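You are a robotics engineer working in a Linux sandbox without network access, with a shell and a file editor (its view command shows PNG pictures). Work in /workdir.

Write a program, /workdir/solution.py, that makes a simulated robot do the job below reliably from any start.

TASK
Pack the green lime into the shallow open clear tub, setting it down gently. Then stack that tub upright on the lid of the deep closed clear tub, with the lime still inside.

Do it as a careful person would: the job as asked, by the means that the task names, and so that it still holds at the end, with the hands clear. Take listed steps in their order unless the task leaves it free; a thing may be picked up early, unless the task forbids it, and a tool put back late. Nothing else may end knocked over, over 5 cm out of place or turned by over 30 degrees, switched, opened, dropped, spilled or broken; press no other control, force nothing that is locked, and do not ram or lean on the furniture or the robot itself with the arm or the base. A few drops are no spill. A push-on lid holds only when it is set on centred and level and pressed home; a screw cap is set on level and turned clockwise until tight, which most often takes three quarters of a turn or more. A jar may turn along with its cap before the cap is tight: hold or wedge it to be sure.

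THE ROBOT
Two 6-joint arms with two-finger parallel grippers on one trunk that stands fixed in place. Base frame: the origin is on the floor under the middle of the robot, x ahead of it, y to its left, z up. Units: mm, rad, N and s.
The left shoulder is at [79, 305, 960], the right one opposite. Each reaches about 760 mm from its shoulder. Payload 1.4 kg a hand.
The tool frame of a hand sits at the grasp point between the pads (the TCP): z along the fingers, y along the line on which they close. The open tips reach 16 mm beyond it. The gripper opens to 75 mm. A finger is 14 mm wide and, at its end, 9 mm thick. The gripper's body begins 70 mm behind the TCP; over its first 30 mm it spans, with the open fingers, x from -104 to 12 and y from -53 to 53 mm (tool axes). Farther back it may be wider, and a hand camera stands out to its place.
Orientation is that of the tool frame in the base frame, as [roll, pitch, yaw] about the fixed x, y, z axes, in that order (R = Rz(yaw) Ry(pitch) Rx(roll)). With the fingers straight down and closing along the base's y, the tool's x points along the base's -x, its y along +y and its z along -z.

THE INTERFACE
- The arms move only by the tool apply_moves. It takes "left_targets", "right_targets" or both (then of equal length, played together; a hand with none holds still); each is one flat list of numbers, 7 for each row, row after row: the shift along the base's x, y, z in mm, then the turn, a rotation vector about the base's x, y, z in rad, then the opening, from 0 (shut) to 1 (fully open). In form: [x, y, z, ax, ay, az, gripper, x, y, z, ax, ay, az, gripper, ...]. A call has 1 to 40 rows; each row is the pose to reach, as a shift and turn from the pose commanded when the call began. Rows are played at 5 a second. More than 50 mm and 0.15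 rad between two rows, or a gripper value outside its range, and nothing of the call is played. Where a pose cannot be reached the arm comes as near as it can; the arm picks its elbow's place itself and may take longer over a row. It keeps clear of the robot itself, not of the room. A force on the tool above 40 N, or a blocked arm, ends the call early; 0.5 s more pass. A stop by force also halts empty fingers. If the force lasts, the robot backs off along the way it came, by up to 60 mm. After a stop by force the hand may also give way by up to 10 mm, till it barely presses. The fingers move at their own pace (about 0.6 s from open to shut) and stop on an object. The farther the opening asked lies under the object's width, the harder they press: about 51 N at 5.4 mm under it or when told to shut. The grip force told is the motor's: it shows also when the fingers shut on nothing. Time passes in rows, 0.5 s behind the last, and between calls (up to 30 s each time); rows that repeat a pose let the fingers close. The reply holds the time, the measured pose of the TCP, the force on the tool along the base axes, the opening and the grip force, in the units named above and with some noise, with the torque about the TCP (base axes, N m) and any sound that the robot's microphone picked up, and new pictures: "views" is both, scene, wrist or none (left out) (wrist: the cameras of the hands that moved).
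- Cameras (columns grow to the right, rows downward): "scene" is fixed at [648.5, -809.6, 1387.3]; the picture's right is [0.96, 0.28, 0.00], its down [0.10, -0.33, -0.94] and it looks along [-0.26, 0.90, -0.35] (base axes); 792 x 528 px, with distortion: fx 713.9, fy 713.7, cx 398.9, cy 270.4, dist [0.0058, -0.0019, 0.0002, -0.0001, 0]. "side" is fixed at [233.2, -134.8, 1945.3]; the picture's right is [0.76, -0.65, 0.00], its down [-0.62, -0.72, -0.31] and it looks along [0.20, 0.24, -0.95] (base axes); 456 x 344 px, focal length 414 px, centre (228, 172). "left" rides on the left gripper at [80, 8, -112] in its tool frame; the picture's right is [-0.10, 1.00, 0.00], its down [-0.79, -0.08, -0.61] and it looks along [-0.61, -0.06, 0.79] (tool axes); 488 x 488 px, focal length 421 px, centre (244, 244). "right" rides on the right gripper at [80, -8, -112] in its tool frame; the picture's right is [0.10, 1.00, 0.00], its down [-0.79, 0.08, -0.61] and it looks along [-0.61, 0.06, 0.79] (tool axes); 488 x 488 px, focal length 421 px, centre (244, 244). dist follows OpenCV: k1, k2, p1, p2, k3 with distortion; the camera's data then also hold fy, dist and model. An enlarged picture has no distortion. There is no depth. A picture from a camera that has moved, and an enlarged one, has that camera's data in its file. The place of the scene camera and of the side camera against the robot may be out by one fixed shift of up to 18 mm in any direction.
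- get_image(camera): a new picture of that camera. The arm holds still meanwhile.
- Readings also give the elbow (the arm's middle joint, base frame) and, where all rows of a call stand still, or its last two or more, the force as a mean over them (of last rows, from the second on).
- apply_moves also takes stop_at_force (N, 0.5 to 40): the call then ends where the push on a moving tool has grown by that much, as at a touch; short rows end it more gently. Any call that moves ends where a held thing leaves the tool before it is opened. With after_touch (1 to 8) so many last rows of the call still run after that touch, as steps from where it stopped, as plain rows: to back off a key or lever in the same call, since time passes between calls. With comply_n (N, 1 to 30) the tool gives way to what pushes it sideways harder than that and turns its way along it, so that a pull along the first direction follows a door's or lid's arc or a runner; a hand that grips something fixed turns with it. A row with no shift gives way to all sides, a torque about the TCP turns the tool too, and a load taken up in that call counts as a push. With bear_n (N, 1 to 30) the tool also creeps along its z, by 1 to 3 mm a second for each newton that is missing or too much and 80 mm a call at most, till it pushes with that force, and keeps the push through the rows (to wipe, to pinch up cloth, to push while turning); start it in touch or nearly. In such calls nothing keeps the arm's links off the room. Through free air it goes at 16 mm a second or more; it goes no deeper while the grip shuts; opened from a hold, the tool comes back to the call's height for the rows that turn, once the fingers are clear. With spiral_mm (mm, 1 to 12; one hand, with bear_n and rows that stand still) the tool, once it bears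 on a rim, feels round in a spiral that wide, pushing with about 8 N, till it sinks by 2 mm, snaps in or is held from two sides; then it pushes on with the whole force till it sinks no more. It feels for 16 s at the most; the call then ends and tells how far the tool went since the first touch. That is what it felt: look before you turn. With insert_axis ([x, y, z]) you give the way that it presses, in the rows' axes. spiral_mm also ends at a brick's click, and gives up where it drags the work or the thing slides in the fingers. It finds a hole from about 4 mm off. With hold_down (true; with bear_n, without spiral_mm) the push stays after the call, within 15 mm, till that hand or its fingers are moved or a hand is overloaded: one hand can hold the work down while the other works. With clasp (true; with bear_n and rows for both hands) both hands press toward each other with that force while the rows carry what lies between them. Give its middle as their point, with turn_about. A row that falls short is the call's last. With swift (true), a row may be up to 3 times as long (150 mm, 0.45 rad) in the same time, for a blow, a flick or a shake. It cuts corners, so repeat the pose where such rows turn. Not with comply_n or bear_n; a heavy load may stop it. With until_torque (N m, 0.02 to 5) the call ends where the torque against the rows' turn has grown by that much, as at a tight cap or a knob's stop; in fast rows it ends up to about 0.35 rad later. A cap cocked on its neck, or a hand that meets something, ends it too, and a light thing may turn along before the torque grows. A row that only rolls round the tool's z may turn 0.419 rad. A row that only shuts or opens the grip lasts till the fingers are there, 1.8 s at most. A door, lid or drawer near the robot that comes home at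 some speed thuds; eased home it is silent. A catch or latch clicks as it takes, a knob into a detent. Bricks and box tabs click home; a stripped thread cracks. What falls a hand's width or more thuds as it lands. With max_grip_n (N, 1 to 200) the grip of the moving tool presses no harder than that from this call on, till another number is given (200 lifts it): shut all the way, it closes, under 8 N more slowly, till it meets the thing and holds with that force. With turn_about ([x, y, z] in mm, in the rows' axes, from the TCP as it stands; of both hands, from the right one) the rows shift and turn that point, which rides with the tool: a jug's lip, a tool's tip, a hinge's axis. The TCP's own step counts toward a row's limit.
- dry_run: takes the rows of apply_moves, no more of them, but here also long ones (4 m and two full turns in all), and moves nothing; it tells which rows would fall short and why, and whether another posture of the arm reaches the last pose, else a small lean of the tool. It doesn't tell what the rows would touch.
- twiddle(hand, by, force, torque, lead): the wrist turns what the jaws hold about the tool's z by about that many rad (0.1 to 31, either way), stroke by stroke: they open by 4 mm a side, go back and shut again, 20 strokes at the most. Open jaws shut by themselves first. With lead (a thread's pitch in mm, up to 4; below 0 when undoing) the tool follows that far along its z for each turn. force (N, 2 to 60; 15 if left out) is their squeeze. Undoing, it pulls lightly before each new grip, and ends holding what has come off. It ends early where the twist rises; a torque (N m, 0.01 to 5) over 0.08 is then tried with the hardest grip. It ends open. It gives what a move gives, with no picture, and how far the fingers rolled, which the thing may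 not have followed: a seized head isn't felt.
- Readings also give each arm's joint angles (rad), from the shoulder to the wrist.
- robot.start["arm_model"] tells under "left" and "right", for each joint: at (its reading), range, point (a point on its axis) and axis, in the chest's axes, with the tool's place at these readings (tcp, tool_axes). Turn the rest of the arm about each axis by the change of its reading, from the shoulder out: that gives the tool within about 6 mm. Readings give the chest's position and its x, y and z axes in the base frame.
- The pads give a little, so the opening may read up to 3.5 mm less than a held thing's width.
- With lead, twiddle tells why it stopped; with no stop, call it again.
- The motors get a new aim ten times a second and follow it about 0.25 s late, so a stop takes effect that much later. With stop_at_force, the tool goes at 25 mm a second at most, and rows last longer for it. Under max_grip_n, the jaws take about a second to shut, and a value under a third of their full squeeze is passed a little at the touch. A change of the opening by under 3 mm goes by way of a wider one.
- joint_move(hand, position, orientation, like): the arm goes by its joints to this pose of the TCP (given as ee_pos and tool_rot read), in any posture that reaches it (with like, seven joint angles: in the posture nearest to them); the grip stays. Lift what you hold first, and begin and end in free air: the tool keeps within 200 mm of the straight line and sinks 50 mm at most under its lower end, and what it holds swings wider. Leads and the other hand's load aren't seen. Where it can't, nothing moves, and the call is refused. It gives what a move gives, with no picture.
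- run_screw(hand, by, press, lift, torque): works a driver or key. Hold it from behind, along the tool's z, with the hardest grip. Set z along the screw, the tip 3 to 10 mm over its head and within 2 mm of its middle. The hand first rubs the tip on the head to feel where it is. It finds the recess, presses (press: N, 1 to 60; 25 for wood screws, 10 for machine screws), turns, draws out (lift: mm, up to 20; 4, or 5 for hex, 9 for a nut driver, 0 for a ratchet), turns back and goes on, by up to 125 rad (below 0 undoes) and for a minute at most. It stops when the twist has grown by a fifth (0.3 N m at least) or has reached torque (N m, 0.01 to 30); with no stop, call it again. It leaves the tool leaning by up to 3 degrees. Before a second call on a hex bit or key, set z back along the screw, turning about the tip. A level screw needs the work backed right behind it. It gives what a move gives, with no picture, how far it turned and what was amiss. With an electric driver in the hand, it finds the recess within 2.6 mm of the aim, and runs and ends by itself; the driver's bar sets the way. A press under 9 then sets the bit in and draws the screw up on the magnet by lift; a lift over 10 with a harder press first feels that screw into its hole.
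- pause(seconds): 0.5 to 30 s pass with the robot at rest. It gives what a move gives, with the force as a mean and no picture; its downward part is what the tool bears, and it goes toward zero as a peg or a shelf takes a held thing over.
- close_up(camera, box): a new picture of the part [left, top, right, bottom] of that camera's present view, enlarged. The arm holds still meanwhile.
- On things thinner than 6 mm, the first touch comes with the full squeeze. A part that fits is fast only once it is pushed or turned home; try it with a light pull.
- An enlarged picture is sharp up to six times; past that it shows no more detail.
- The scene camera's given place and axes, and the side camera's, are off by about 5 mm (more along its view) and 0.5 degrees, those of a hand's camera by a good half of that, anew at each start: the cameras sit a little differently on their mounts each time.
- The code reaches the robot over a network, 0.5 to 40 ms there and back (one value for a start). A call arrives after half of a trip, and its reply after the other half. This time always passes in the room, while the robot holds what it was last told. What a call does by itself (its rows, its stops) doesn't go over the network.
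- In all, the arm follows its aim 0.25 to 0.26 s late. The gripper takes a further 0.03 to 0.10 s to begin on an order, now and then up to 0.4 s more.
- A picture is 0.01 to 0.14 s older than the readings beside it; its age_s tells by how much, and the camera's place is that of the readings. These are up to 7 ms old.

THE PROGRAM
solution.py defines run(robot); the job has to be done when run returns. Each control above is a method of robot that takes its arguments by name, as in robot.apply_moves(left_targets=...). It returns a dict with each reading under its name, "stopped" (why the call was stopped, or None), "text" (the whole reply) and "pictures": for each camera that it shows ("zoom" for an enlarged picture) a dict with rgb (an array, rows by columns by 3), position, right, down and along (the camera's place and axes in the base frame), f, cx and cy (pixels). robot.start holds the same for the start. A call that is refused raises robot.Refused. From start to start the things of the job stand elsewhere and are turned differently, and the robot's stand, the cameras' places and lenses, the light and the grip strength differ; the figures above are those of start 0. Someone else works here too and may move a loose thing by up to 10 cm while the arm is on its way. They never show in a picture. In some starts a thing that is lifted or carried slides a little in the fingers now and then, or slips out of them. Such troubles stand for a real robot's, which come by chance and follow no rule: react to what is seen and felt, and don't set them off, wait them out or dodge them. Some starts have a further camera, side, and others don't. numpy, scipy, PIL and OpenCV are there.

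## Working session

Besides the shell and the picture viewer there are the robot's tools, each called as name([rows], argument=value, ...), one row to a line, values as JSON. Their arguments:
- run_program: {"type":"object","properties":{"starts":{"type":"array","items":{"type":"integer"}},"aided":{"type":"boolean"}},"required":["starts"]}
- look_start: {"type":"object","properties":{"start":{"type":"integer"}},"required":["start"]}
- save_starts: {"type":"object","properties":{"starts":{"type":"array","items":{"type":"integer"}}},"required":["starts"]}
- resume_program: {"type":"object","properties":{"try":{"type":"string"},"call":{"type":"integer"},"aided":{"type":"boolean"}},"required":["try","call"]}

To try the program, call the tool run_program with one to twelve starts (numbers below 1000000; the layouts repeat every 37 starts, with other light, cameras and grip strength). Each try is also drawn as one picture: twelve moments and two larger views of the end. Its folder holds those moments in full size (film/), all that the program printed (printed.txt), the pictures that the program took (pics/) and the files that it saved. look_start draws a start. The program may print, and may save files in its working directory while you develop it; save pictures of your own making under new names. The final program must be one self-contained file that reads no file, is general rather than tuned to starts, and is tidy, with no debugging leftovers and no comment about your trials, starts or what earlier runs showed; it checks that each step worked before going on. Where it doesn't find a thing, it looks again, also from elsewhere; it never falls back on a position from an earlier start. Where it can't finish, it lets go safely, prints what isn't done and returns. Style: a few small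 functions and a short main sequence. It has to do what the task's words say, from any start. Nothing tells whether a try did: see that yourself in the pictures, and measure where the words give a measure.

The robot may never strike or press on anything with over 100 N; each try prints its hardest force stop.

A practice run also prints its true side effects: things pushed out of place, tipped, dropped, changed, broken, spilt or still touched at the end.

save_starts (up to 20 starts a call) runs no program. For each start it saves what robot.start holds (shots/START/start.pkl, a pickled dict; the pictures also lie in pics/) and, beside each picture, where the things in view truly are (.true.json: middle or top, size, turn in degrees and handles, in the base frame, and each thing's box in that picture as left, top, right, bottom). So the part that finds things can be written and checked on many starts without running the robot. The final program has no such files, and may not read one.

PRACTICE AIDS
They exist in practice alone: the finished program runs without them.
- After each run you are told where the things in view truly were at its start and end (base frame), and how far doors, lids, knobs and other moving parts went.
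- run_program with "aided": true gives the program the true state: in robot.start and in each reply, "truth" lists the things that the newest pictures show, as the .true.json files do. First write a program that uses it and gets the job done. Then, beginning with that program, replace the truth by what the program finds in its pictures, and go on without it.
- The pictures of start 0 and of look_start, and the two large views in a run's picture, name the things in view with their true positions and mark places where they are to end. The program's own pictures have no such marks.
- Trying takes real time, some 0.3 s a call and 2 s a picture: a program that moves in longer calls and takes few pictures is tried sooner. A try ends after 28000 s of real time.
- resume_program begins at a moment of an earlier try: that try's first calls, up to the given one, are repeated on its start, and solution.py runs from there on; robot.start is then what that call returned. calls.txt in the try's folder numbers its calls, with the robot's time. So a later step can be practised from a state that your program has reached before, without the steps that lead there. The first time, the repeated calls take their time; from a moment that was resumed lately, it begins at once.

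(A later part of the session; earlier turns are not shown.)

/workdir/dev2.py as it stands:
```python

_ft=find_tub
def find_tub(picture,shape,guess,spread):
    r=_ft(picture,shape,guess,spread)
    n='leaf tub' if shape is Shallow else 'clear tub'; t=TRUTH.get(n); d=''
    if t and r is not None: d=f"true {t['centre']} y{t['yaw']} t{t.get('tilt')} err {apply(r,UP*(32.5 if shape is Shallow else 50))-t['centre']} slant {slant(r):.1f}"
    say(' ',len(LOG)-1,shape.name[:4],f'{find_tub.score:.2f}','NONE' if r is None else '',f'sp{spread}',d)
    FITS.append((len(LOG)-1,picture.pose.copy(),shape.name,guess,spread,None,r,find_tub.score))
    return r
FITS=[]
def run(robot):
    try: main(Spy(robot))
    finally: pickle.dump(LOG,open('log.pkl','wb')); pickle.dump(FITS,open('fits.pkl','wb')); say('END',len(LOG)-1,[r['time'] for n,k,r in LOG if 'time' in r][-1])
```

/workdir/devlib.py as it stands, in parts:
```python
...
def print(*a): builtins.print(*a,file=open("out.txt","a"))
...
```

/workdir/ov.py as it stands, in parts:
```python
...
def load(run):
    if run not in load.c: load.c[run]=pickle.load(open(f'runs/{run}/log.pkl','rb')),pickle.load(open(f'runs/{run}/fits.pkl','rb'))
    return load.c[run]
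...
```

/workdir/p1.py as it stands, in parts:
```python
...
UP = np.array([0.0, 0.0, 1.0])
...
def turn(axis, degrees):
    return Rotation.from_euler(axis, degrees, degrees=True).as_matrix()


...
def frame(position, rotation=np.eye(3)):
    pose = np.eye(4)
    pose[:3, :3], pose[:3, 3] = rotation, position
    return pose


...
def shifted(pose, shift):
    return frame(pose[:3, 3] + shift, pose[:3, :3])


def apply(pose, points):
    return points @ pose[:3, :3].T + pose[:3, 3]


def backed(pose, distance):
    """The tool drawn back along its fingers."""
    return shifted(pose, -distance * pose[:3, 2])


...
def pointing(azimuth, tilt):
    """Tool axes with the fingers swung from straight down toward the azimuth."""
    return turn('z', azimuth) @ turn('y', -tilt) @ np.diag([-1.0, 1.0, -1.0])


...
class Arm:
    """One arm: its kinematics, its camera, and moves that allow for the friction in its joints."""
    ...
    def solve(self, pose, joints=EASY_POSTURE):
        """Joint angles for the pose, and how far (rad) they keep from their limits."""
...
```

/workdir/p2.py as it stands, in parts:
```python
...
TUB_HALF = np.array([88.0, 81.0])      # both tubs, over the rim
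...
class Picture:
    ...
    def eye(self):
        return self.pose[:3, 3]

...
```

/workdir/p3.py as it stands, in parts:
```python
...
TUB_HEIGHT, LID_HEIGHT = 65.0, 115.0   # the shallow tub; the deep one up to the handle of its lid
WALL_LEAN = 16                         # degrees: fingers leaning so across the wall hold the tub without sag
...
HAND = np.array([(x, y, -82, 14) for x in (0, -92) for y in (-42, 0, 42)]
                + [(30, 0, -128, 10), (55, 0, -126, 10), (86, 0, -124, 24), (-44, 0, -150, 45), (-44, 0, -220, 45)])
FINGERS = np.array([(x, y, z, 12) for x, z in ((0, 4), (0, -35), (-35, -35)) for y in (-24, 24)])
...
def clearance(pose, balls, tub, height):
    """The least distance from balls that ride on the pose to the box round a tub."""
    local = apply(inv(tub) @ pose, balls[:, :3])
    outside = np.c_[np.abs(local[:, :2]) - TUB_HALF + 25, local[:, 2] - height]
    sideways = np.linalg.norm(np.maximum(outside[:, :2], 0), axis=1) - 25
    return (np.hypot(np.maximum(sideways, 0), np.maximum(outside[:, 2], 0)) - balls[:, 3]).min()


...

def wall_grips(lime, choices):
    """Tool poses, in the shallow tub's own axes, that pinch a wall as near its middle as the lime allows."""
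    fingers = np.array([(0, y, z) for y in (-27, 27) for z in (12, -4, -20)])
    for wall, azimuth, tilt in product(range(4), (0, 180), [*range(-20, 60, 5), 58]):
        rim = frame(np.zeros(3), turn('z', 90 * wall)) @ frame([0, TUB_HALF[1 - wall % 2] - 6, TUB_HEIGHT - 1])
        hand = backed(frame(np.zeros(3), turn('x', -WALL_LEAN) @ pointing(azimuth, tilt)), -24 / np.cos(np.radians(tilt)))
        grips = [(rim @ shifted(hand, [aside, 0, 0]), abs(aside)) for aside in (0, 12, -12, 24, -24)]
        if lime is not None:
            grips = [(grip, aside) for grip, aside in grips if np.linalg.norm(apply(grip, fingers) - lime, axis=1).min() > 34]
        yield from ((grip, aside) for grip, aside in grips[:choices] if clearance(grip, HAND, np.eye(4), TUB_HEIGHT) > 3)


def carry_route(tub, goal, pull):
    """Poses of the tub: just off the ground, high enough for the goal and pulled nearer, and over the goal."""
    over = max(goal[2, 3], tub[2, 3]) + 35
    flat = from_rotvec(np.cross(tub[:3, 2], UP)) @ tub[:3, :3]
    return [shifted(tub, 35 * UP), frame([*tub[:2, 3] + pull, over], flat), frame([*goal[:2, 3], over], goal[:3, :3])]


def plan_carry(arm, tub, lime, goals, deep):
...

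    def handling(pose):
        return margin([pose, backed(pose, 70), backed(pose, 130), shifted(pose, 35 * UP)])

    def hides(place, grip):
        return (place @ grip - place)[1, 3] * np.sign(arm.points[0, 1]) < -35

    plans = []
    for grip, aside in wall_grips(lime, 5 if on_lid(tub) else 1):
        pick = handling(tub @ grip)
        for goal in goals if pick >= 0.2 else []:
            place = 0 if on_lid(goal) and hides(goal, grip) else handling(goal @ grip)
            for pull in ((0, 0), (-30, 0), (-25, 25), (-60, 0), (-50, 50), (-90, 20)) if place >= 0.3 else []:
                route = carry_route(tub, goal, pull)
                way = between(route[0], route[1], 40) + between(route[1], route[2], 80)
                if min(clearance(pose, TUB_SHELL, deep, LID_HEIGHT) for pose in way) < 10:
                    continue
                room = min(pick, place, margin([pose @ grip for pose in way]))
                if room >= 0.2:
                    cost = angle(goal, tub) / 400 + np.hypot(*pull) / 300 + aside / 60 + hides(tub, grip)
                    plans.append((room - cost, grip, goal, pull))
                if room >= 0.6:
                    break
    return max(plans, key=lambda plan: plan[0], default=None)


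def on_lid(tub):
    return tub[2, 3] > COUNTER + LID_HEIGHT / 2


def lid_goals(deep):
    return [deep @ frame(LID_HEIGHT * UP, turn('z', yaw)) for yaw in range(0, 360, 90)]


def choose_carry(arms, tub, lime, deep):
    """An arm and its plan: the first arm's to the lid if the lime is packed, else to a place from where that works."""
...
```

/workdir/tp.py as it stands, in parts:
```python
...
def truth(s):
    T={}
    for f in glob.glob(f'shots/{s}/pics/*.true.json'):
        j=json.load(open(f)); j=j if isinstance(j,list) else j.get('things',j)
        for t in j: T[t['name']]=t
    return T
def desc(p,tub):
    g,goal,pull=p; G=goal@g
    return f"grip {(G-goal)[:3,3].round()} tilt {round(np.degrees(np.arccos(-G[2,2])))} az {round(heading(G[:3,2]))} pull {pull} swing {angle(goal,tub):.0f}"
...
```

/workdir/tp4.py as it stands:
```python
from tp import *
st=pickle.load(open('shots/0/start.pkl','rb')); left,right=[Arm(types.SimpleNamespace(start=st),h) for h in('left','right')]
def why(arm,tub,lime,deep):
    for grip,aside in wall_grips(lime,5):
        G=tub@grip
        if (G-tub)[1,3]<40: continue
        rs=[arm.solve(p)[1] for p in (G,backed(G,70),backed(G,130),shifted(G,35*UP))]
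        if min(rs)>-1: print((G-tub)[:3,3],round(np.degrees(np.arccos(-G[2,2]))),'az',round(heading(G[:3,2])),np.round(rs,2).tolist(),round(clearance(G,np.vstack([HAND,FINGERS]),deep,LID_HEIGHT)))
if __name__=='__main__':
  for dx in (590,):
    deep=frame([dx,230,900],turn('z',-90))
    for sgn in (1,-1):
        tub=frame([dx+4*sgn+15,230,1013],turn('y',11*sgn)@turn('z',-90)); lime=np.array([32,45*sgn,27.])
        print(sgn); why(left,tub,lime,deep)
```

```bash
cd /workdir; python - <<'E'
def sub(f,a,b):
    s=open(f).read(); assert s.count(a)==1,(f,a,s.count(a)); open(f,'w').write(s.replace(a,b))
s=open('p3.py').read()
a=s.index("def wall_grips("); b=s.index("def carry_route(")
s=s[:a]+'''def wall_grips(lime, choices):
    """Tool poses, in the shallow tub's own axes, that pinch a wall deep and near its middle; each with a cost."""
    fingers = np.array([(0, y, z) for y in (-24, 24) for z in (12, -4, -20)])
    for wall, azimuth, tilt in product(range(4), (0, 180), [*range(-20, 60, 5), 58]):
        rim = frame(np.zeros(3), turn('z', 90 * wall)) @ frame([0, TUB_HALF[1 - wall % 2] - 6, TUB_HEIGHT - 1])
        axes, found = turn('x', -WALL_LEAN) @ pointing(azimuth, tilt), {}
        for aside, depth in product((0, 12, -12, 24, -24), (38, 34, 30, 27, 24)):
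            grip = backed(rim @ frame([aside, 0, 0], axes), -depth / np.cos(np.radians(tilt)))
            misses_lime = lime is None or np.linalg.norm(apply(grip, fingers) - lime, axis=1).min() > 34
            if misses_lime and clearance(grip, HAND, np.eye(4), TUB_HEIGHT) > 3:
                found.setdefault(aside, (grip, abs(aside) / 60 + (38 - depth) / 30))
        yield from list(found.values())[:choices]


'''+s[b:]
s=s.replace("for grip, aside in wall_grips(lime,","for grip, grip_cost in wall_grips(lime,").replace("+ aside / 60 + hides","+ grip_cost + hides")
open('p3.py','w').write(s)
E
cat tp3.py; cat > tp7.py <<'E'
from tp import *
for s in range(int(sys.argv[1]),37,2):
    T=truth(s); st=pickle.load(open(f'shots/{s}/start.pkl','rb')); left,right=[Arm(types.SimpleNamespace(start=st),h) for h in('left','right')]
    tub=frame(np.r_[T['leaf tub']['centre'][:2],900],turn('z',T['leaf tub']['yaw'])); deep=frame(np.r_[T['clear tub']['centre'][:2],900],turn('z',-90)); lime=np.array([0,0,27.])
    t0=time.time(); o=f'{s} {tub[:2,3]} {deep[:2,3]}'
    for _ in range(2):
        try: arm,p=choose_carry([left,right],tub,lime,deep)
        except Trouble as e: o+=' NONE'; break
        o+=f' | {arm.side} {p[0]:.2f} '+desc(p[1:],tub); tub=p[2]
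        if on_lid(tub): break
    print(o,round(time.time()-t0),flush=True)
E
export OMP_NUM_THREADS=1 OPENBLAS_NUM_THREADS=1; (timeout 550 python tp7.py 0 > my/o0 & timeout 550 python tp7.py 1 > my/o1; wait); cat my/o0 my/o1
```

```text
from tp import *
# robustness of planning against lime offsets
for s in map(int,sys.argv[1:]):
    T=truth(s); st=pickle.load(open(f'shots/{s}/start.pkl','rb')); arms=[Arm(types.SimpleNamespace(start=st),h) for h in('left','right')]
    tub0=frame(np.r_[T['leaf tub']['centre'][:2],900],turn('z',T['leaf tub']['yaw'])); deep=frame(np.r_[T['clear tub']['centre'][:2],900],turn('z',-90))
    out=[]
    for lime in ([38,0,27],[-38,0,27],[0,34,27],[0,-34,27]):
        tub=tub0; o=''
        for k in range(3):
            try: a,p=choose_carry(arms,tub,np.array(lime,float),deep)
            except Trouble: o+='X'; break
            o+=a.side[0]+str((p[1][:2,3]).round().astype(int)).replace(' ',',')
            if on_lid(p[2]): break
            tub=p[2]
        out.append(o)
    print(s,tub0[:2,3],deep[:2,3],out,flush=True)
0 [557.  -4.] [490. 280.] | left 0.12 grip [36. 74. 35.] tilt 52 az -13 pull (0, 0) swing 10 5
2 [ 561. -111.] [590. 280.] | left -0.13 grip [36. 74. 35.] tilt 52 az -13 pull (-50, 50) swing 14 5
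4 [581.  16.] [590. 280.] | left 0.05 grip [36. 67. 35.] tilt 52 az -13 pull (0, 0) swing 20 4
6 [472. -52.] [490. 280.] | left 0.06 grip [36. 67. 35.] tilt 52 az -13 pull (0, 0) swing 14 4
8 [519. -14.] [540. 330.] | left 0.00 grip [36. 67. 35.] tilt 52 az -13 pull (0, 0) swing 37 6
10 [522.   4.] [540. 230.] | left -0.26 grip [34. 68. 41.] tilt 57 az -11 pull (0, 0) swing 9 5
12 [545.   2.] [590. 280.] | left -0.12 grip [36. 67. 35.] tilt 52 az -13 pull (-30, 0) swing 45 6
14 [524. -86.] [540. 280.] | left 0.03 grip [34. 68. 41.] tilt 57 az -11 pull (0, 0) swing 4 4
16 [ 472. -158.] [540. 230.] | left 0.01 grip [36. 74. 35.] tilt 52 az -13 pull (-30, 0) swing 14 5
18 [569. -38.] [540. 230.] | left 0.03 grip [36. 74. 35.] tilt 52 az -13 pull (-30, 0) swing 5 4
20 [510.  -1.] [540. 230.] | left 0.01 grip [36. 74. 35.] tilt 52 az -13 pull (0, 0) swing 30 4
22 [500.  85.] [540. 330.] | right 0.94 grip [ 22. -65.  27.] tilt 34 az 26 pull (0, 0) swing 24 | left 0.10 grip [36. 67. 35.] tilt 52 az -13 pull (0, 0) swing 0 38
24 [550. -33.] [490. 280.] | left 0.14 grip [36. 74. 35.] tilt 52 az -13 pull (0, 0) swing 4 4
26 [554. -48.] [540. 230.] | right 0.91 grip [ 18. -72.  27.] tilt 29 az 31 pull (0, 0) swing 37 | left 0.15 grip [36. 74. 35.] tilt 52 az -13 pull (0, 0) swing 0 37
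28 [465.  92.] [490. 330.] | right 0.98 grip [-65.  18.  27.] tilt 29 az 59 pull (0, 0) swing 7 | left 0.15 grip [36. 74. 35.] tilt 52 az -13 pull (0, 0) swing 0 37
30 [563.   2.] [590. 280.] | left 0.06 grip [36. 67. 35.] tilt 52 az -13 pull (0, 0) swing 14 6
32 [ 531. -163.] [590. 230.] | left -0.14 grip [36. 67. 35.] tilt 52 az -13 pull (-50, 50) swing 1 5
34 [472.  31.] [540. 330.] | left 0.13 grip [36. 74. 35.] tilt 52 az -13 pull (0, 0) swing 8 5
36 [588.   8.] [590. 280.] | left -0.14 grip [34. 68. 41.] tilt 57 az -11 pull (-30, 0) swing 17 5
1 [517. -55.] [540. 280.] | left 0.04 grip [36. 67. 35.] tilt 52 az -13 pull (0, 0) swing 23 5
3 [540. -37.] [540. 330.] | left 0.08 grip [36. 74. 35.] tilt 52 az -13 pull (0, 0) swing 28 4
5 [482. -53.] [540. 230.] | left 0.04 grip [36. 67. 35.] tilt 52 az -13 pull (0, 0) swing 24 5
7 [476. -69.] [540. 230.] | left 0.07 grip [36. 67. 35.] tilt 52 az -13 pull (0, 0) swing 12 6
9 [522.  22.] [590. 230.] | left 0.98 grip [-72. -27.  27.] tilt 38 az -69 pull (0, 0) swing 6 | left -0.00 grip [36. 67. 35.] tilt 52 az -13 pull (-30, 0) swing 0 36
11 [ 496. -121.] [540. 280.] | left -0.15 grip [34. 68. 41.] tilt 57 az -11 pull (-30, 0) swing 34 5
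13 [533.  76.] [540. 280.] | left 0.96 grip [-72. -14.  27.] tilt 25 az -53 pull (0, 0) swing 16 | left 0.10 grip [36. 67. 35.] tilt 52 az -13 pull (0, 0) swing 0 37
15 [ 553. -111.] [590. 280.] | left -0.07 grip [36. 74. 35.] tilt 52 az -13 pull (-60, 0) swing 7 5
17 [476. -90.] [490. 230.] | left -0.08 grip [36. 74. 35.] tilt 52 az -13 pull (-25, 25) swing 42 4
19 [530. -90.] [540. 230.] | right 0.87 grip [ 38. -72.  27.] tilt 47 az 15 pull (0, 0) swing 39 | left 0.15 grip [36. 74. 35.] tilt 52 az -13 pull (0, 0) swing 0 40
21 [602.  27.] [590. 230.] | right 0.70 grip [-66.  34.  31.] tilt 47 az 75 pull (0, 0) swing 11 | left 0.05 grip [36. 74. 35.] tilt 52 az -13 pull (-30, 0) swing 0 35
23 [484. -22.] [540. 280.] | left 0.10 grip [36. 74. 35.] tilt 52 az -13 pull (0, 0) swing 17 5
25 [507. -16.] [540. 280.] | left 0.06 grip [36. 74. 35.] tilt 52 az -13 pull (0, 0) swing 36 4
27 [554.  -8.] [540. 280.] | left 0.13 grip [36. 74. 35.] tilt 52 az -13 pull (0, 0) swing 5 3
29 [559.  26.] [590. 330.] | left 0.03 grip [34. 68. 41.] tilt 57 az -11 pull (0, 0) swing 2 3
31 [598.   9.] [590. 230.] | right 0.92 grip [ 27. -72.  27.] tilt 38 az 21 pull (0, 0) swing 34 | left 0.05 grip [36. 74. 35.] tilt 52 az -13 pull (-30, 0) swing 0 29
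33 [447. -63.] [490. 230.] | left 0.07 grip [36. 67. 35.] tilt 52 az -13 pull (0, 0) swing 9 4
35 [ 503. -108.] [540. 330.] | left 0.07 grip [36. 67. 35.] tilt 52 az -13 pull (0, 0) swing 10 4
```

```bash
cd /workdir; python - <<'E'
def sub(f,a,b):
    s=open(f).read(); assert s.count(a)==1,(f,a,s.count(a)); open(f,'w').write(s.replace(a,b))
sub('p3.py',"(38, 34, 30, 27, 24)","(38, 35, 32, 29, 26)")
sub('p3.py',"TUB_HEIGHT) > 3:\n                found","TUB_HEIGHT) > -1.5:\n                found")
sub('p3.py',"(38 - depth) / 30","(38 - depth) / 15")
E
cat > tp8.py <<'E'
from tp4 import *
for dx,dy in ((490,280),(540,230),(540,330),(590,230),(590,330)):
  deep=frame([dx,dy,900],turn('z',-90)); goal=lid_goals(deep)[0]; o=[]
  for grip,c in wall_grips(np.array([0,0,27.]),1):
    G=goal@grip
    if (G-goal)[1,3]<40 or G[0,2]<0.5: continue
    o.append(f"t{np.degrees(np.arccos(-G[2,2])):.0f} z{grip[2,3]:.0f} room {min(left.solve(p)[1] for p in (G,backed(G,70),backed(G,130),shifted(G,35*UP)))/.25:.2f} free {(clearance(G,np.vstack([HAND,FINGERS]),deep,LID_HEIGHT)-5)/25:.2f}")
  print(dx,dy,' | '.join(o))
E
python tp8.py
```

```text
490 280 t34 z27 room -4.00 free 0.06 | t38 z27 room 0.23 free 0.06 | t43 z27 room 1.13 free 0.07 | t47 z27 room 1.91 free 0.08 | t52 z27 room 2.28 free 0.09 | t57 z33 room 2.51 free 0.34 | t59 z36 room 2.65 free 0.36
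540 230 t34 z27 room -4.00 free 0.06 | t38 z27 room -0.02 free 0.06 | t43 z27 room 1.16 free 0.07 | t47 z27 room 1.54 free 0.08 | t52 z27 room 1.84 free 0.09 | t57 z33 room 2.11 free 0.34 | t59 z36 room 2.27 free 0.36
540 330 t34 z27 room -4.00 free 0.06 | t38 z27 room -4.00 free 0.06 | t43 z27 room 0.17 free 0.07 | t47 z27 room 1.05 free 0.08 | t52 z27 room 1.46 free 0.09 | t57 z33 room 1.80 free 0.34 | t59 z36 room 1.98 free 0.36
590 230 t34 z27 room -4.00 free 0.06 | t38 z27 room -4.00 free 0.06 | t43 z27 room -4.00 free 0.07 | t47 z27 room 0.10 free 0.08 | t52 z27 room 0.98 free 0.09 | t57 z33 room 1.42 free 0.34 | t59 z36 room 1.63 free 0.36
590 330 t34 z27 room -4.00 free 0.06 | t38 z27 room -4.00 free 0.06 | t43 z27 room -4.00 free 0.07 | t47 z27 room -4.00 free 0.08 | t52 z27 room -4.00 free 0.09 | t57 z33 room 0.95 free 0.34 | t59 z36 room 1.25 free 0.36
```

```bash
cd /workdir && ls && cat b.sh && wc -l p1.py p2.py p3.py p4.py dev.py dev2.py && cat p1.py
```

```text
a1.py
a2.py
a3.py
a4.py
a5.py
a6.py
b.sh
d1.py
d2.py
d3.py
d4.py
d5.py
d6.py
data.py
data2.py
dev.py
dev2.py
devlib.py
dset.py
e1.py
e2.py
e3.py
e4.py
e5.py
e6.py
e7.py
e8.py
fit0.py
fit1.py
fit2.py
fr.py
fr2.py
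jl.py
kin.py
lg.py
m.py
mont.py
my
obs.py
old
ov.py
p1.py
p2.py
p3.py
p4.py
pics
pl.py
rel.py
runs
sg.py
shots
sl.py
sm.sh
solution.py
start0
t.py
t2.py
t3.py
t4.py
t5.py
t6.py
t7.py
t8.py
t9.py
tab.py
tp.py
tp2.py
tp3.py
tp4.py
tp5.py
tp6.py
tp7.py
tp8.py
tv.py
vis.py
wl.py
z1.py
cat p1.py p2.py p3.py p4.py dev.py dev2.py > solution.py; python -m pyflakes solution.py 2>/dev/null | head; python -c "import solution"
  235 p1.py
  238 p2.py
  136 p3.py
  322 p4.py
   24 dev.py
   13 dev2.py
  968 total
"""Put the lime into the shallow tub, then stack that tub on the lid of the deep one."""
from contextlib import suppress
from itertools import product

import cv2
import numpy as np
from numpy.linalg import inv
from scipy.spatial.transform import Rotation

UP = np.array([0.0, 0.0, 1.0])
COUNTER = 900.0

JOINTS = [0, 1, 3, 4, 5, 6]
JOINT_LAG = np.array([4, 11.5, 7.5, 6, 6.5, 5]) / 1000    # rad that friction holds each joint back
MOST_SAG = 0.05                                           # rad by which a joint gives way to its load
EASY_POSTURE = np.array([0, 0.5, 1.4, 0.5, 1.57, 0])
LEAST_ELBOW = 0.25                                        # rad short of a stretched arm


class Trouble(Exception):
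    """A step did not work."""


# ---------------------------------------------------------------- geometry

def turn(axis, degrees):
    return Rotation.from_euler(axis, degrees, degrees=True).as_matrix()


def from_rotvec(vector):
    return Rotation.from_rotvec(vector).as_matrix()


def to_rotvec(matrix):
    return Rotation.from_matrix(matrix).as_rotvec()


def frame(position, rotation=np.eye(3)):
    pose = np.eye(4)
    pose[:3, :3], pose[:3, 3] = rotation, position
    return pose


def standing(x, y, yaw=-90):
    """A pose on the counter."""
    return frame([x, y, COUNTER], turn('z', yaw))


def shifted(pose, shift):
    return frame(pose[:3, 3] + shift, pose[:3, :3])


def apply(pose, points):
    return points @ pose[:3, :3].T + pose[:3, 3]


def backed(pose, distance):
    """The tool drawn back along its fingers."""
    return shifted(pose, -distance * pose[:3, 2])


def apart(first, second):
    return np.linalg.norm((first - second)[:3, 3])


def angle(first, second):
    return np.degrees(np.linalg.norm(to_rotvec(first[:3, :3] @ second[:3, :3].T)))


def unit(vector):
    return vector / np.linalg.norm(vector)


def heading(vector):
    return np.degrees(np.arctan2(vector[1], vector[0]))


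def slant(pose):
    return np.degrees(np.arccos(min(1.0, pose[2, 2])))


def pointing(azimuth, tilt):
    """Tool axes with the fingers swung from straight down toward the azimuth."""
    return turn('z', azimuth) @ turn('y', -tilt) @ np.diag([-1.0, 1.0, -1.0])


def between(first, last, step):
    """Poses along the straight way, at most step mm (or the like in angle) apart."""
    shift, spin = last[:3, 3] - first[:3, 3], to_rotvec(last[:3, :3] @ first[:3, :3].T)
    count = int(max(np.linalg.norm(shift), 330 * np.linalg.norm(spin)) / step) + 1
    return [frame(first[:3, 3] + part * shift, from_rotvec(part * spin) @ first[:3, :3])
            for part in np.arange(1, count + 1) / count]


# ---------------------------------------------------------------- arms

def wrist_axes(axes):
    return np.array([axes[4], axes[5], np.cross(axes[4], axes[5])])


class Arm:
    """One arm: its kinematics, its camera, and moves that allow for the friction in its joints."""

    def __init__(self, robot, side):
        model, chest = robot.start['arm_model'][side], np.array(robot.start['chest position'])
        self.robot, self.side, self.reading = robot, side, robot.start
        self.zero, self.limits = np.array(model['at'])[JOINTS], np.array(model['range'])[JOINTS]
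        self.points = np.array(model['point'])[JOINTS] + chest
        self.axes = np.array([unit(axis) for axis in np.array(model['axis'])[JOINTS]])
        self.tool = frame(model['tcp'] + chest, from_rotvec(to_rotvec(np.transpose(model['tool_axes']))))
        self.command, self.lead, self.flex = self.joints, np.zeros(6), np.zeros(3)
        self.opening, self.view = 1.0, None

    @property
    def joints(self):
        return np.array(self.reading[self.side + '_joint angles'])[JOINTS]

    @property
    def pose(self):
        return self.forward(self.joints)[0]

    @property
    def gap(self):
        return self.reading[self.side + '_finger_gap']

    @property
    def holding(self):
        return self.opening == 0 and self.gap > 5

    def chain(self, joints):
        """The tool's pose as the motors have it, and a point and the direction of each joint's axis."""
        link, points, axes = np.eye(4), [], []
        spins = from_rotvec(self.axes * (joints - self.zero)[:, None])
        for spin, point, axis in zip(spins, self.points, self.axes):
            points.append(apply(link, point))
            axes.append(link[:3, :3] @ axis)
            link = link @ frame(point - spin @ point, spin)
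        return link @ self.tool, np.array(points), np.array(axes)

    def forward(self, joints):
        """The same, with the tool turned by the flex that was seen in the wrist."""
        pose, points, axes = self.chain(joints)
        return frame(pose[:3, 3], from_rotvec(self.flex @ wrist_axes(axes)) @ pose[:3, :3]), points, axes

    def solve(self, pose, joints=EASY_POSTURE):
        """Joint angles for the pose, and how far (rad) they keep from their limits."""
        for _ in range(25):
            now, points, axes = self.forward(joints)
            error = np.r_[pose[:3, 3] - now[:3, 3], 200 * to_rotvec(pose[:3, :3] @ now[:3, :3].T)]
            if np.linalg.norm(error) < 0.1:
                room = min((joints - self.limits[:, 0]).min(), (self.limits[:, 1] - joints).min())
                return joints, min(room, (joints[2] - LEAST_ELBOW) / 2)
            jacobian = np.vstack([np.cross(axes, now[:3, 3] - points).T, 200 * axes.T])
            step = np.linalg.solve(jacobian.T @ jacobian + 30 * np.eye(6), jacobian.T @ error)
            joints = joints + step * min(1.0, 0.5 / np.abs(step).max())
        return joints, -1.0

    def send(self, rows, **options):
        """Play rows of shift, turn and opening; return what cut them short, if anything did."""
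        try:
            self.reading = self.robot.apply_moves(**{self.side + '_targets': np.ravel(rows).tolist()}, **options)
            cut = self.reading['stopped'] or ('a pose is out of reach' if 'out of reach' in self.reading['text'] else None)
        except self.robot.Refused as refusal:
            cut = str(refusal)
        if cut:
            self.command, self.lead = self.joints, np.zeros(6)
        return cut

    def play(self, way):
        """Run through joint angles, each aimed past by the lag and by the present sag."""
        sag, poses = np.clip(self.command - self.lead - self.joints, -MOST_SAG, MOST_SAG), [self.chain(self.command)[0]]
        for last, aim in zip([self.joints, *way, way[-1]], [*way, way[-1], way[-1]]):
            self.lead = np.clip(self.lead + 10 * (aim - last), -JOINT_LAG, JOINT_LAG)
            self.command = np.clip(aim + self.lead + sag, *self.limits.T)
            self.command[2] = max(self.command[2], LEAST_ELBOW)
            poses += between(poses[-1], self.chain(self.command)[0], 46)
        for at in range(0, len(poses) - 1, 40):
            origin, *part = poses[at:at + 41]
            cut = self.send([(*(pose - origin)[:3, 3], *to_rotvec(pose[:3, :3] @ origin[:3, :3].T), self.opening)
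                             for pose in part])
            if cut:
                raise Trouble(cut)
        if apart(self.pose, self.forward(way[-1])[0]) > 40:
            raise Trouble(f'the {self.side} hand did not get there')

    def reaching(self, pose, give=60):
        """The pose, with the fingers swung outward by as many degrees as it takes to reach it, up to give."""
        outward = unit(np.cross(pose[:3, 3] - self.points[0], UP))
        for swing in range(0, give + 1, 2):
            easier = frame(pose[:3, 3], from_rotvec(np.radians(swing) * outward) @ pose[:3, :3])
            if self.solve(easier)[1] > (0.04 if swing else 0.01):
                return easier
        raise Trouble(f'the {self.side} hand cannot reach that far')

    def move(self, *poses, step=28, give=60):
        """Go through the poses, step mm a row; the way is straight as far as the joints allow."""
        way, poses = [self.joints], [self.reaching(pose, give) for pose in poses]
        for first, last in zip((self.pose, *poses), poses):
            stations = [self.solve(pose, way[-1]) for pose in between(first, last, 60)[:-1]]
            for aim in [joints for joints, room in stations if room > 0.03] + [self.solve(last)[0]]:
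                count = len(between(self.forward(way[-1])[0], self.forward(aim)[0], step))
                way += list(np.linspace(way[-1], aim, count + 1)[1:])
        self.play(way[1:])

    def facing(self, position, tilt=30):
        """A pose at the position with the fingers pointing down and away from the shoulder."""
        return self.reaching(frame(position, pointing(heading(position - self.points[0]), tilt)))

    def grip(self, gap, rows=5, **options):
        """Shut the fingers (gap 0), or open them steadily to the gap."""
        self.opening = min(gap / 75, 1.0)
        for _ in range(2):
            steps = np.linspace(min(self.gap / 75, self.opening), self.opening, rows + 1)[1:]
            self.send([(0, 0, 0, 0, 0, 0, step) for step in steps], **options)
            if self.gap > 75 * self.opening - 4:
                break

    def look(self, box=None):
        """A picture from the hand's camera, or an enlarged part of one, placed by the corrected pose."""
        reply = self.robot.close_up(camera=self.side, box=box) if box else self.robot.get_image(camera=self.side)
        read = frame(self.reading[self.side + '_ee_pos'],
                     Rotation.from_euler('xyz', self.reading[self.side + '_tool_rot']).as_matrix())
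        return Picture(reply['pictures']['zoom' if box else self.side], self.pose @ inv(read))

    def level(self, tub):
        """Correct the hand's pose, and its last view's, so that the tub in that view stands flat on the counter."""
        pose, _, axes = self.forward(self.joints)
        fix = frame(pose[:3, 3], from_rotvec(np.cross(tub[:3, 2], UP))) @ frame(-pose[:3, 3])
        rise, wrist = (COUNTER - (fix @ tub)[2, 3]) * UP, wrist_axes(axes)
        self.flex = to_rotvec(fix[:3, :3] @ from_rotvec(self.flex @ wrist)) @ inv(wrist)
        self.tool, self.points = shifted(self.tool, rise), self.points + rise
        self.view.pose = shifted(fix @ self.view.pose, rise)
        return shifted(fix @ tub, rise)
```

```bash
cd /workdir && cat p2.py
```

```text
# ---------------------------------------------------------------- seeing

TUB_HALF = np.array([88.0, 81.0])      # both tubs, over the rim
LIME_WIDTH = 46.4
DIRECTIONS = np.arange(24) * np.pi / 12


class Picture:
    """An image and the pose of its camera. Pixels are complex numbers: column + 1j * row."""

    def __init__(self, data, fix):
        self.rgb, self.f, self.middle = data['rgb'].astype(np.float32), data['f'], data['cx'] + 1j * data['cy']
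        self.pose = fix @ frame(data['position'], np.transpose([data['right'], data['down'], data['along']]))

    @property
    def eye(self):
        return self.pose[:3, 3]

    def project(self, points):
        x, y, depth = np.moveaxis((points - self.eye) @ self.pose[:3, :3], -1, 0)
        return self.middle + self.f * (x + 1j * y) / np.maximum(depth, 1)

    def rays(self, pixels):
        slope = (pixels - self.middle) / self.f
        return np.c_[slope.real, slope.imag, np.ones(len(slope))] @ self.pose[:3, :3].T

    def box(self, point, size):
        """The square part of the picture that shows size mm round the point."""
        pixel, half = self.project(point), int(self.f * size / 2 / np.linalg.norm(point - self.eye))
        left, top = (int(np.clip(v - half, 0, len(self.rgb) - 2 * half)) for v in (pixel.real, pixel.imag))
        return [left, top, left + 2 * half, top + 2 * half]

    def on_plane(self, point, base, height):
        """Where the line of sight to the point lies so high over the pose base."""
        first, last = apply(inv(base), np.array([self.eye, point]))[:, 2]
        return self.eye + (point - self.eye) * (height - first) / (last - first)


def ring(inset, radius, height):
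    """Points and tangents of a rounded rectangle that lies so far inside a tub's rim."""
    points, tangents = [], []
    along, arc = np.linspace(-0.9, 0.9, 10), np.exp(1j * np.radians([11, 34, 56, 79]))
    for side in range(4):
        a, b = np.roll(TUB_HALF, side) - inset - radius
        points += list(np.r_[a + radius + 1j * b * along, a + 1j * b + radius * arc] * 1j ** side)
        tangents += list(np.r_[0 * along + 1j, 1j * arc] * 1j ** side)
    return np.array([[(p.real, p.imag, height) for p in points], [(t.real, t.imag, 0) for t in tangents]])


class Shallow:
    """The open tub shows as four bright lines."""
    name, samples, least_scores = 'shallow tub', 224, (0.24, 0.28)
    rings = np.hstack([ring(0.7, 28.5, 64.2), ring(10.6, 26, 64.6), ring(10.9, 25.5, 49.4), ring(18.7, 23.6, 2.5)])

    @classmethod
    def outline(cls, eye):
        return cls.rings

    @staticmethod
    def edges(rgb, scale):
        sigma = max(0.8, 0.85 * scale)
        grey = cv2.GaussianBlur(np.log((rgb.mean(2) + 15) / (275 - rgb.mean(2))), (0, 0), sigma)
        xx, xy, yy = (cv2.Sobel(grey, -1, *order) * sigma ** 2 / 4 for order in ((2, 0), (1, 1), (0, 2)))
        across = [-(np.sin(a) ** 2 * xx - np.sin(2 * a) * xy + np.cos(a) ** 2 * yy) for a in DIRECTIONS]
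        ridge = np.maximum([c - 2 * np.abs(xx + yy + c) for c in across], 0, dtype=np.float32)
        return ridge / (ridge + 0.05)


class Deep:
    """The closed tub is milky: its silhouette is bluer than what lies behind it."""
    name, samples, least_scores = 'deep tub', 128, (0.28, 0.35)
    lid, neck, foot = ring(0, 37, 100), ring(14.4, 23, 89), ring(20.6, 23, 7)

    @classmethod
    def outline(cls, eye):
        bearings = np.angle(((cls.neck[0] - eye) @ [1, 1j, 0]) / (-eye @ [1, 1j, 0]))
        parts = [cls.foot[:, np.cross(eye - cls.foot[0], cls.foot[1])[:, 2] > 0]]
        for corner, sense in ((bearings.argmin(), 1), (bearings.argmax(), -1)):
            wall = cls.neck[0, corner] - cls.foot[0, corner]
            parts.append([cls.foot[0, corner] + np.outer(np.linspace(0.1, 0.7, 8), wall), [sense * unit(wall)] * 8])
        body = np.hstack(parts)
        at_lid = eye + (body[0] - eye) * (100 - eye[2]) / (body[0, :, 2:] - eye[2])
        return np.hstack([cls.lid, body[:, (np.abs(at_lid[:, :2]) > TUB_HALF - 3).any(1)]])

    @staticmethod
    def edges(rgb, scale):
        sigma = max(1.2, 1.3 * scale)
        tint = cv2.GaussianBlur(np.log((rgb[..., 2] + 15) / (rgb[..., 0] + 15)), (0, 0), sigma)
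        x, y = (cv2.Sobel(tint, -1, *order) * sigma / 8 for order in ((1, 0), (0, 1)))
        step = np.maximum([np.sin(a) * x - np.cos(a) * y - 1.5 * np.abs(np.cos(a) * x + np.sin(a) * y)
                           for a in DIRECTIONS], 0, dtype=np.float32)
        return step / (step + 0.02)


def sample(maps, pixels, directions):
    """The edge strength at the pixels for lines that run in these directions; none outside the picture."""
    layer = np.rint(np.angle(directions) * 12 / np.pi).astype(int) % 24
    row, column = (np.clip(np.rint(v).astype(int), 0, n - 1) for v, n in zip((pixels.imag, pixels.real), maps.shape[1:]))
    return maps[layer, row, column]


def fit_outlines(picture, shape, maps, poses, scale):
    """Pull the outline onto the nearest edges from each of the poses; return (score, pose) for each."""
    outlines = [shape.outline(apply(inv(pose), picture.eye)) for pose in poses]
    outlines = np.array([line[:, np.linspace(0, line.shape[1] - 1, shape.samples).astype(int)] for line in outlines])
    poses, offsets = np.array(poses), np.linspace(-2.5, 2.5, 21)
    axes = picture.pose[:3, :3].T
    for reach in (4, 4, 3, 3, 2, 2, 1.5, 1.5, 1, 1):
        levers, tangents = np.einsum('nij,nkpj->knpi', poses[:, :3, :3], outlines)
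        points = levers + poses[:, None, :3, 3]
        pixels = picture.project(points)
        along = picture.project(points + tangents) - pixels
        normal = 1j * along / np.maximum(np.abs(along), 1e-9)
        strength = sample(maps, pixels[..., None] + normal[..., None] * offsets * reach * scale, along[..., None])
        pull = strength ** 2 * np.exp(-offsets ** 2 / 2)
        weight = pull.max(-1, keepdims=True)
        peak = pull * (pull > 0.7 * weight) + 1e-9
        miss = reach * (peak @ offsets) / peak.sum(-1)
        outward = ((pixels - picture.middle) * normal.conj()).real / picture.f
        depth = np.maximum((points - picture.eye) @ axes[2], 1)
        slope = np.stack([normal.real, normal.imag, -outward], -1) @ axes * (picture.f / scale / depth)[..., None]
        jacobian = np.concatenate([slope, np.cross(levers, slope) / 100], -1)
        weighted = (weight * jacobian).swapaxes(1, 2)
        step = np.linalg.solve(weighted @ jacobian + 0.004 * np.eye(6), weighted @ miss[..., None])[..., 0]
        poses[:, :3, 3] += step[:, :3]
        poses[:, :3, :3] = from_rotvec(step[:, 3:] / 100) @ poses[:, :3, :3]
    return list(zip(strength[..., 10].mean(1) - 2 * (1 - poses[:, 2, 2]), poses))


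def likely_poses(picture, shape, maps, guess, spread, yaws, scale):
    """The places on a grid round the guess where the outline lies near most edges."""
    kernel = np.ones((2 * int(2 * scale) + 1,) * 2)
    wide = np.array([cv2.GaussianBlur(cv2.dilate(layer, kernel), (0, 0), 2 * scale) for layer in maps])
    wide[:, [0, -1]] = wide[:, :, [0, -1]] = 0
    grid = np.arange(-spread, spread + 1, 8 if spread > 60 else 5)
    shifts = np.stack(np.meshgrid(grid, grid, np.linspace(-42, 42, 7) if spread > 60 else np.linspace(-28, 28, 11)), -1).reshape(-1, 3)
    found = []
    for yaw in yaws:
        pose = guess @ frame(np.zeros(3), turn('z', yaw))
        outline = shape.outline(apply(inv(pose), picture.eye))
        points, tangents = outline[:, ::outline.shape[1] // 55 or 1]
        pixels = picture.project(apply(pose, points) + shifts[:, None])
        scores = sample(wide, pixels, picture.project(apply(pose, points + tangents) + shifts[:, None]) - pixels).mean(1)
        for _ in range(10):
            best = scores.argmax()
            found.append((scores[best], shifted(pose, shifts[best])))
            scores[np.abs(pixels[:, ::8] - pixels[best, ::8]).max(1) < 6 * scale] = 0
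    return [pose for _, pose in sorted(found, key=lambda place: -place[0])[:30]]


def best_fit(picture, shape, maps, poses, scale):
    """Fit from the poses, then again and again from round the best fits; return the best (score, pose)."""
    fits, random = [], np.random.default_rng(0)
    for _ in range(4):
        fits = sorted(fit_outlines(picture, shape, maps, poses, scale) + fits[:1], key=lambda fit: -fit[0])
        poses = [shifted(pose, random.normal(0, 10) * picture.pose[:3, 2])
                 @ frame(random.normal(0, 3, 3), from_rotvec(random.normal(0, 0.05, 3)))
                 for _, pose in fits[:1] * 12 + fits[1:7] * 3]
    return fits[0]


def find_tub(picture, shape, guess, spread):
    """The pose of a tub (origin: the middle of its bottom) within spread mm of the guess, or None."""
    any_yaw = spread > 40
    scale = picture.f / np.linalg.norm(guess[:3, 3] + 50 * UP - picture.eye)
    maps = shape.edges(picture.rgb, scale)
    maps[:, [0, -1]] = maps[:, :, [0, -1]] = 0
    poses = likely_poses(picture, shape, maps, guess, spread, range(-45, 45, 9) if any_yaw else (-5, 0, 5), scale)
    score, pose = best_fit(picture, shape, maps, poses, scale)
    if any_yaw:
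        crosswise = [start @ frame(np.zeros(3), turn('z', 90)) for start in poses + [pose]]
        other_score, other = best_fit(picture, shape, maps, crosswise, scale)
        if other_score > score + 0.025:
            score, pose = other_score, other
    find_tub.score = score
    return pose if score > shape.least_scores[spread > 60] else None


def fit_oval(points):
    """The ellipse that most of the points lie on: their share, its middle, and its short and long diameter."""
    def near(oval):
        middle, diameters, angle = oval
        local = (points - middle) @ turn('z', angle)[:2, :2] / np.maximum(diameters, 1e-6)
        return np.abs(2 * np.linalg.norm(local, axis=1) - 1) < 0.04

    random = np.random.default_rng(0)
    on = max((near(cv2.fitEllipseDirect(random.choice(points, 6, replace=False))) for _ in range(80)), key=np.sum)
    oval = cv2.fitEllipseDirect(points[on] if on.sum() > 6 else points)
    return near(oval).mean(), np.array(oval[0]), *sorted(oval[1])


def green_mask(rgb, least):
    """Where the picture is lime green by at least so much, allowing for its colour cast."""
    lit = np.log(rgb[rgb.mean(2) > 60] + 15)
    red, green, blue = np.moveaxis(np.log(rgb + 15) - 0.7 * np.median(lit - lit[:, 1:2], axis=0), -1, 0)
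    mask = (green - blue > least) & (green - red > 0) & (red - blue > 0.4 * least) & (rgb[..., 1] > 25)
    return cv2.morphologyEx(mask.astype(np.uint8), cv2.MORPH_CLOSE, np.ones((9, 9)))


def find_limes(picture):
    """The middles of green, oval things, at the distance where they would be as thick as a lime."""
    rgb = cv2.GaussianBlur(picture.rgb, (0, 0), 1)
    greenness, limes = np.sqrt(np.maximum(rgb[..., 1] - rgb[..., 2], 0) + 10), []
    for least in (0.8, 0.5, 0.3):
        mask = green_mask(rgb, least)
        for contour in cv2.findContours(mask, cv2.RETR_EXTERNAL, cv2.CHAIN_APPROX_NONE)[0]:
            if cv2.contourArea(contour) < 300:
                continue
            filled = cv2.fillPoly(np.zeros_like(mask), [contour], 1)
            _, radius, _, (x, y) = cv2.minMaxLoc(cv2.distanceTransform(filled, cv2.DIST_L2, 5))
            spokes = x + 1j * y + radius * np.outer(np.exp(2j * np.pi * np.arange(64) / 64), np.linspace(0.6, 1.7, 80))
            profile = cv2.remap(greenness, spokes.real.astype(np.float32), spokes.imag.astype(np.float32),
                                cv2.INTER_LINEAR, borderMode=cv2.BORDER_REPLICATE)
            rays = picture.rays(spokes[np.arange(64), (profile[:, :-4] - profile[:, 4:]).argmax(1) + 2])
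            sight = unit(rays.mean(0))
            side = unit(np.cross(sight, picture.pose[:3, 1]))
            across = np.array([side, np.cross(sight, side)])
            share, middle, thin, thick = fit_oval((1000 * rays @ across.T / (rays @ sight)[:, None]).astype(np.float32))
            if share > 0.55 and thick < 1.4 * thin:
                distance = LIME_WIDTH / 2 / np.sin(np.arctan(thin / 2000))
                limes.append((share, picture.eye + distance * unit(sight + middle @ across / 1000)))
    return [lime for _, lime in sorted(limes, key=lambda lime: -lime[0])]


def lime_in(picture, tub):
    """Where on the tub's floor, in its own axes, a green patch of the lime's size lies; None if there is none."""
    radius = picture.f * 26 / np.linalg.norm(apply(tub, LIME_OVER_TUB * UP) - picture.eye)
    reach = np.arange(-int(1.5 * radius), int(1.5 * radius) + 1)
    ratio = np.hypot(*np.meshgrid(reach, reach)) / radius
    pattern = np.interp(ratio, [0, 0.8, 1.25, 1.5], [1, 1, -0.5, 0])
    green = green_mask(cv2.GaussianBlur(picture.rgb, (0, 0), 1), 0.25).astype(np.float32)
    match = cv2.filter2D(green, -1, pattern / pattern[pattern > 0].sum(), borderType=cv2.BORDER_CONSTANT)
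    spots = np.array([(x, y, LIME_OVER_TUB) for x, y in product(range(-52, 53), repeat=2)])
    scores = sample(match[None].repeat(24, 0), picture.project(apply(tub, spots)), 1)
    lime_in.score = scores.max()
    return spots[scores.argmax()] if scores.max() > 0.5 else None
```

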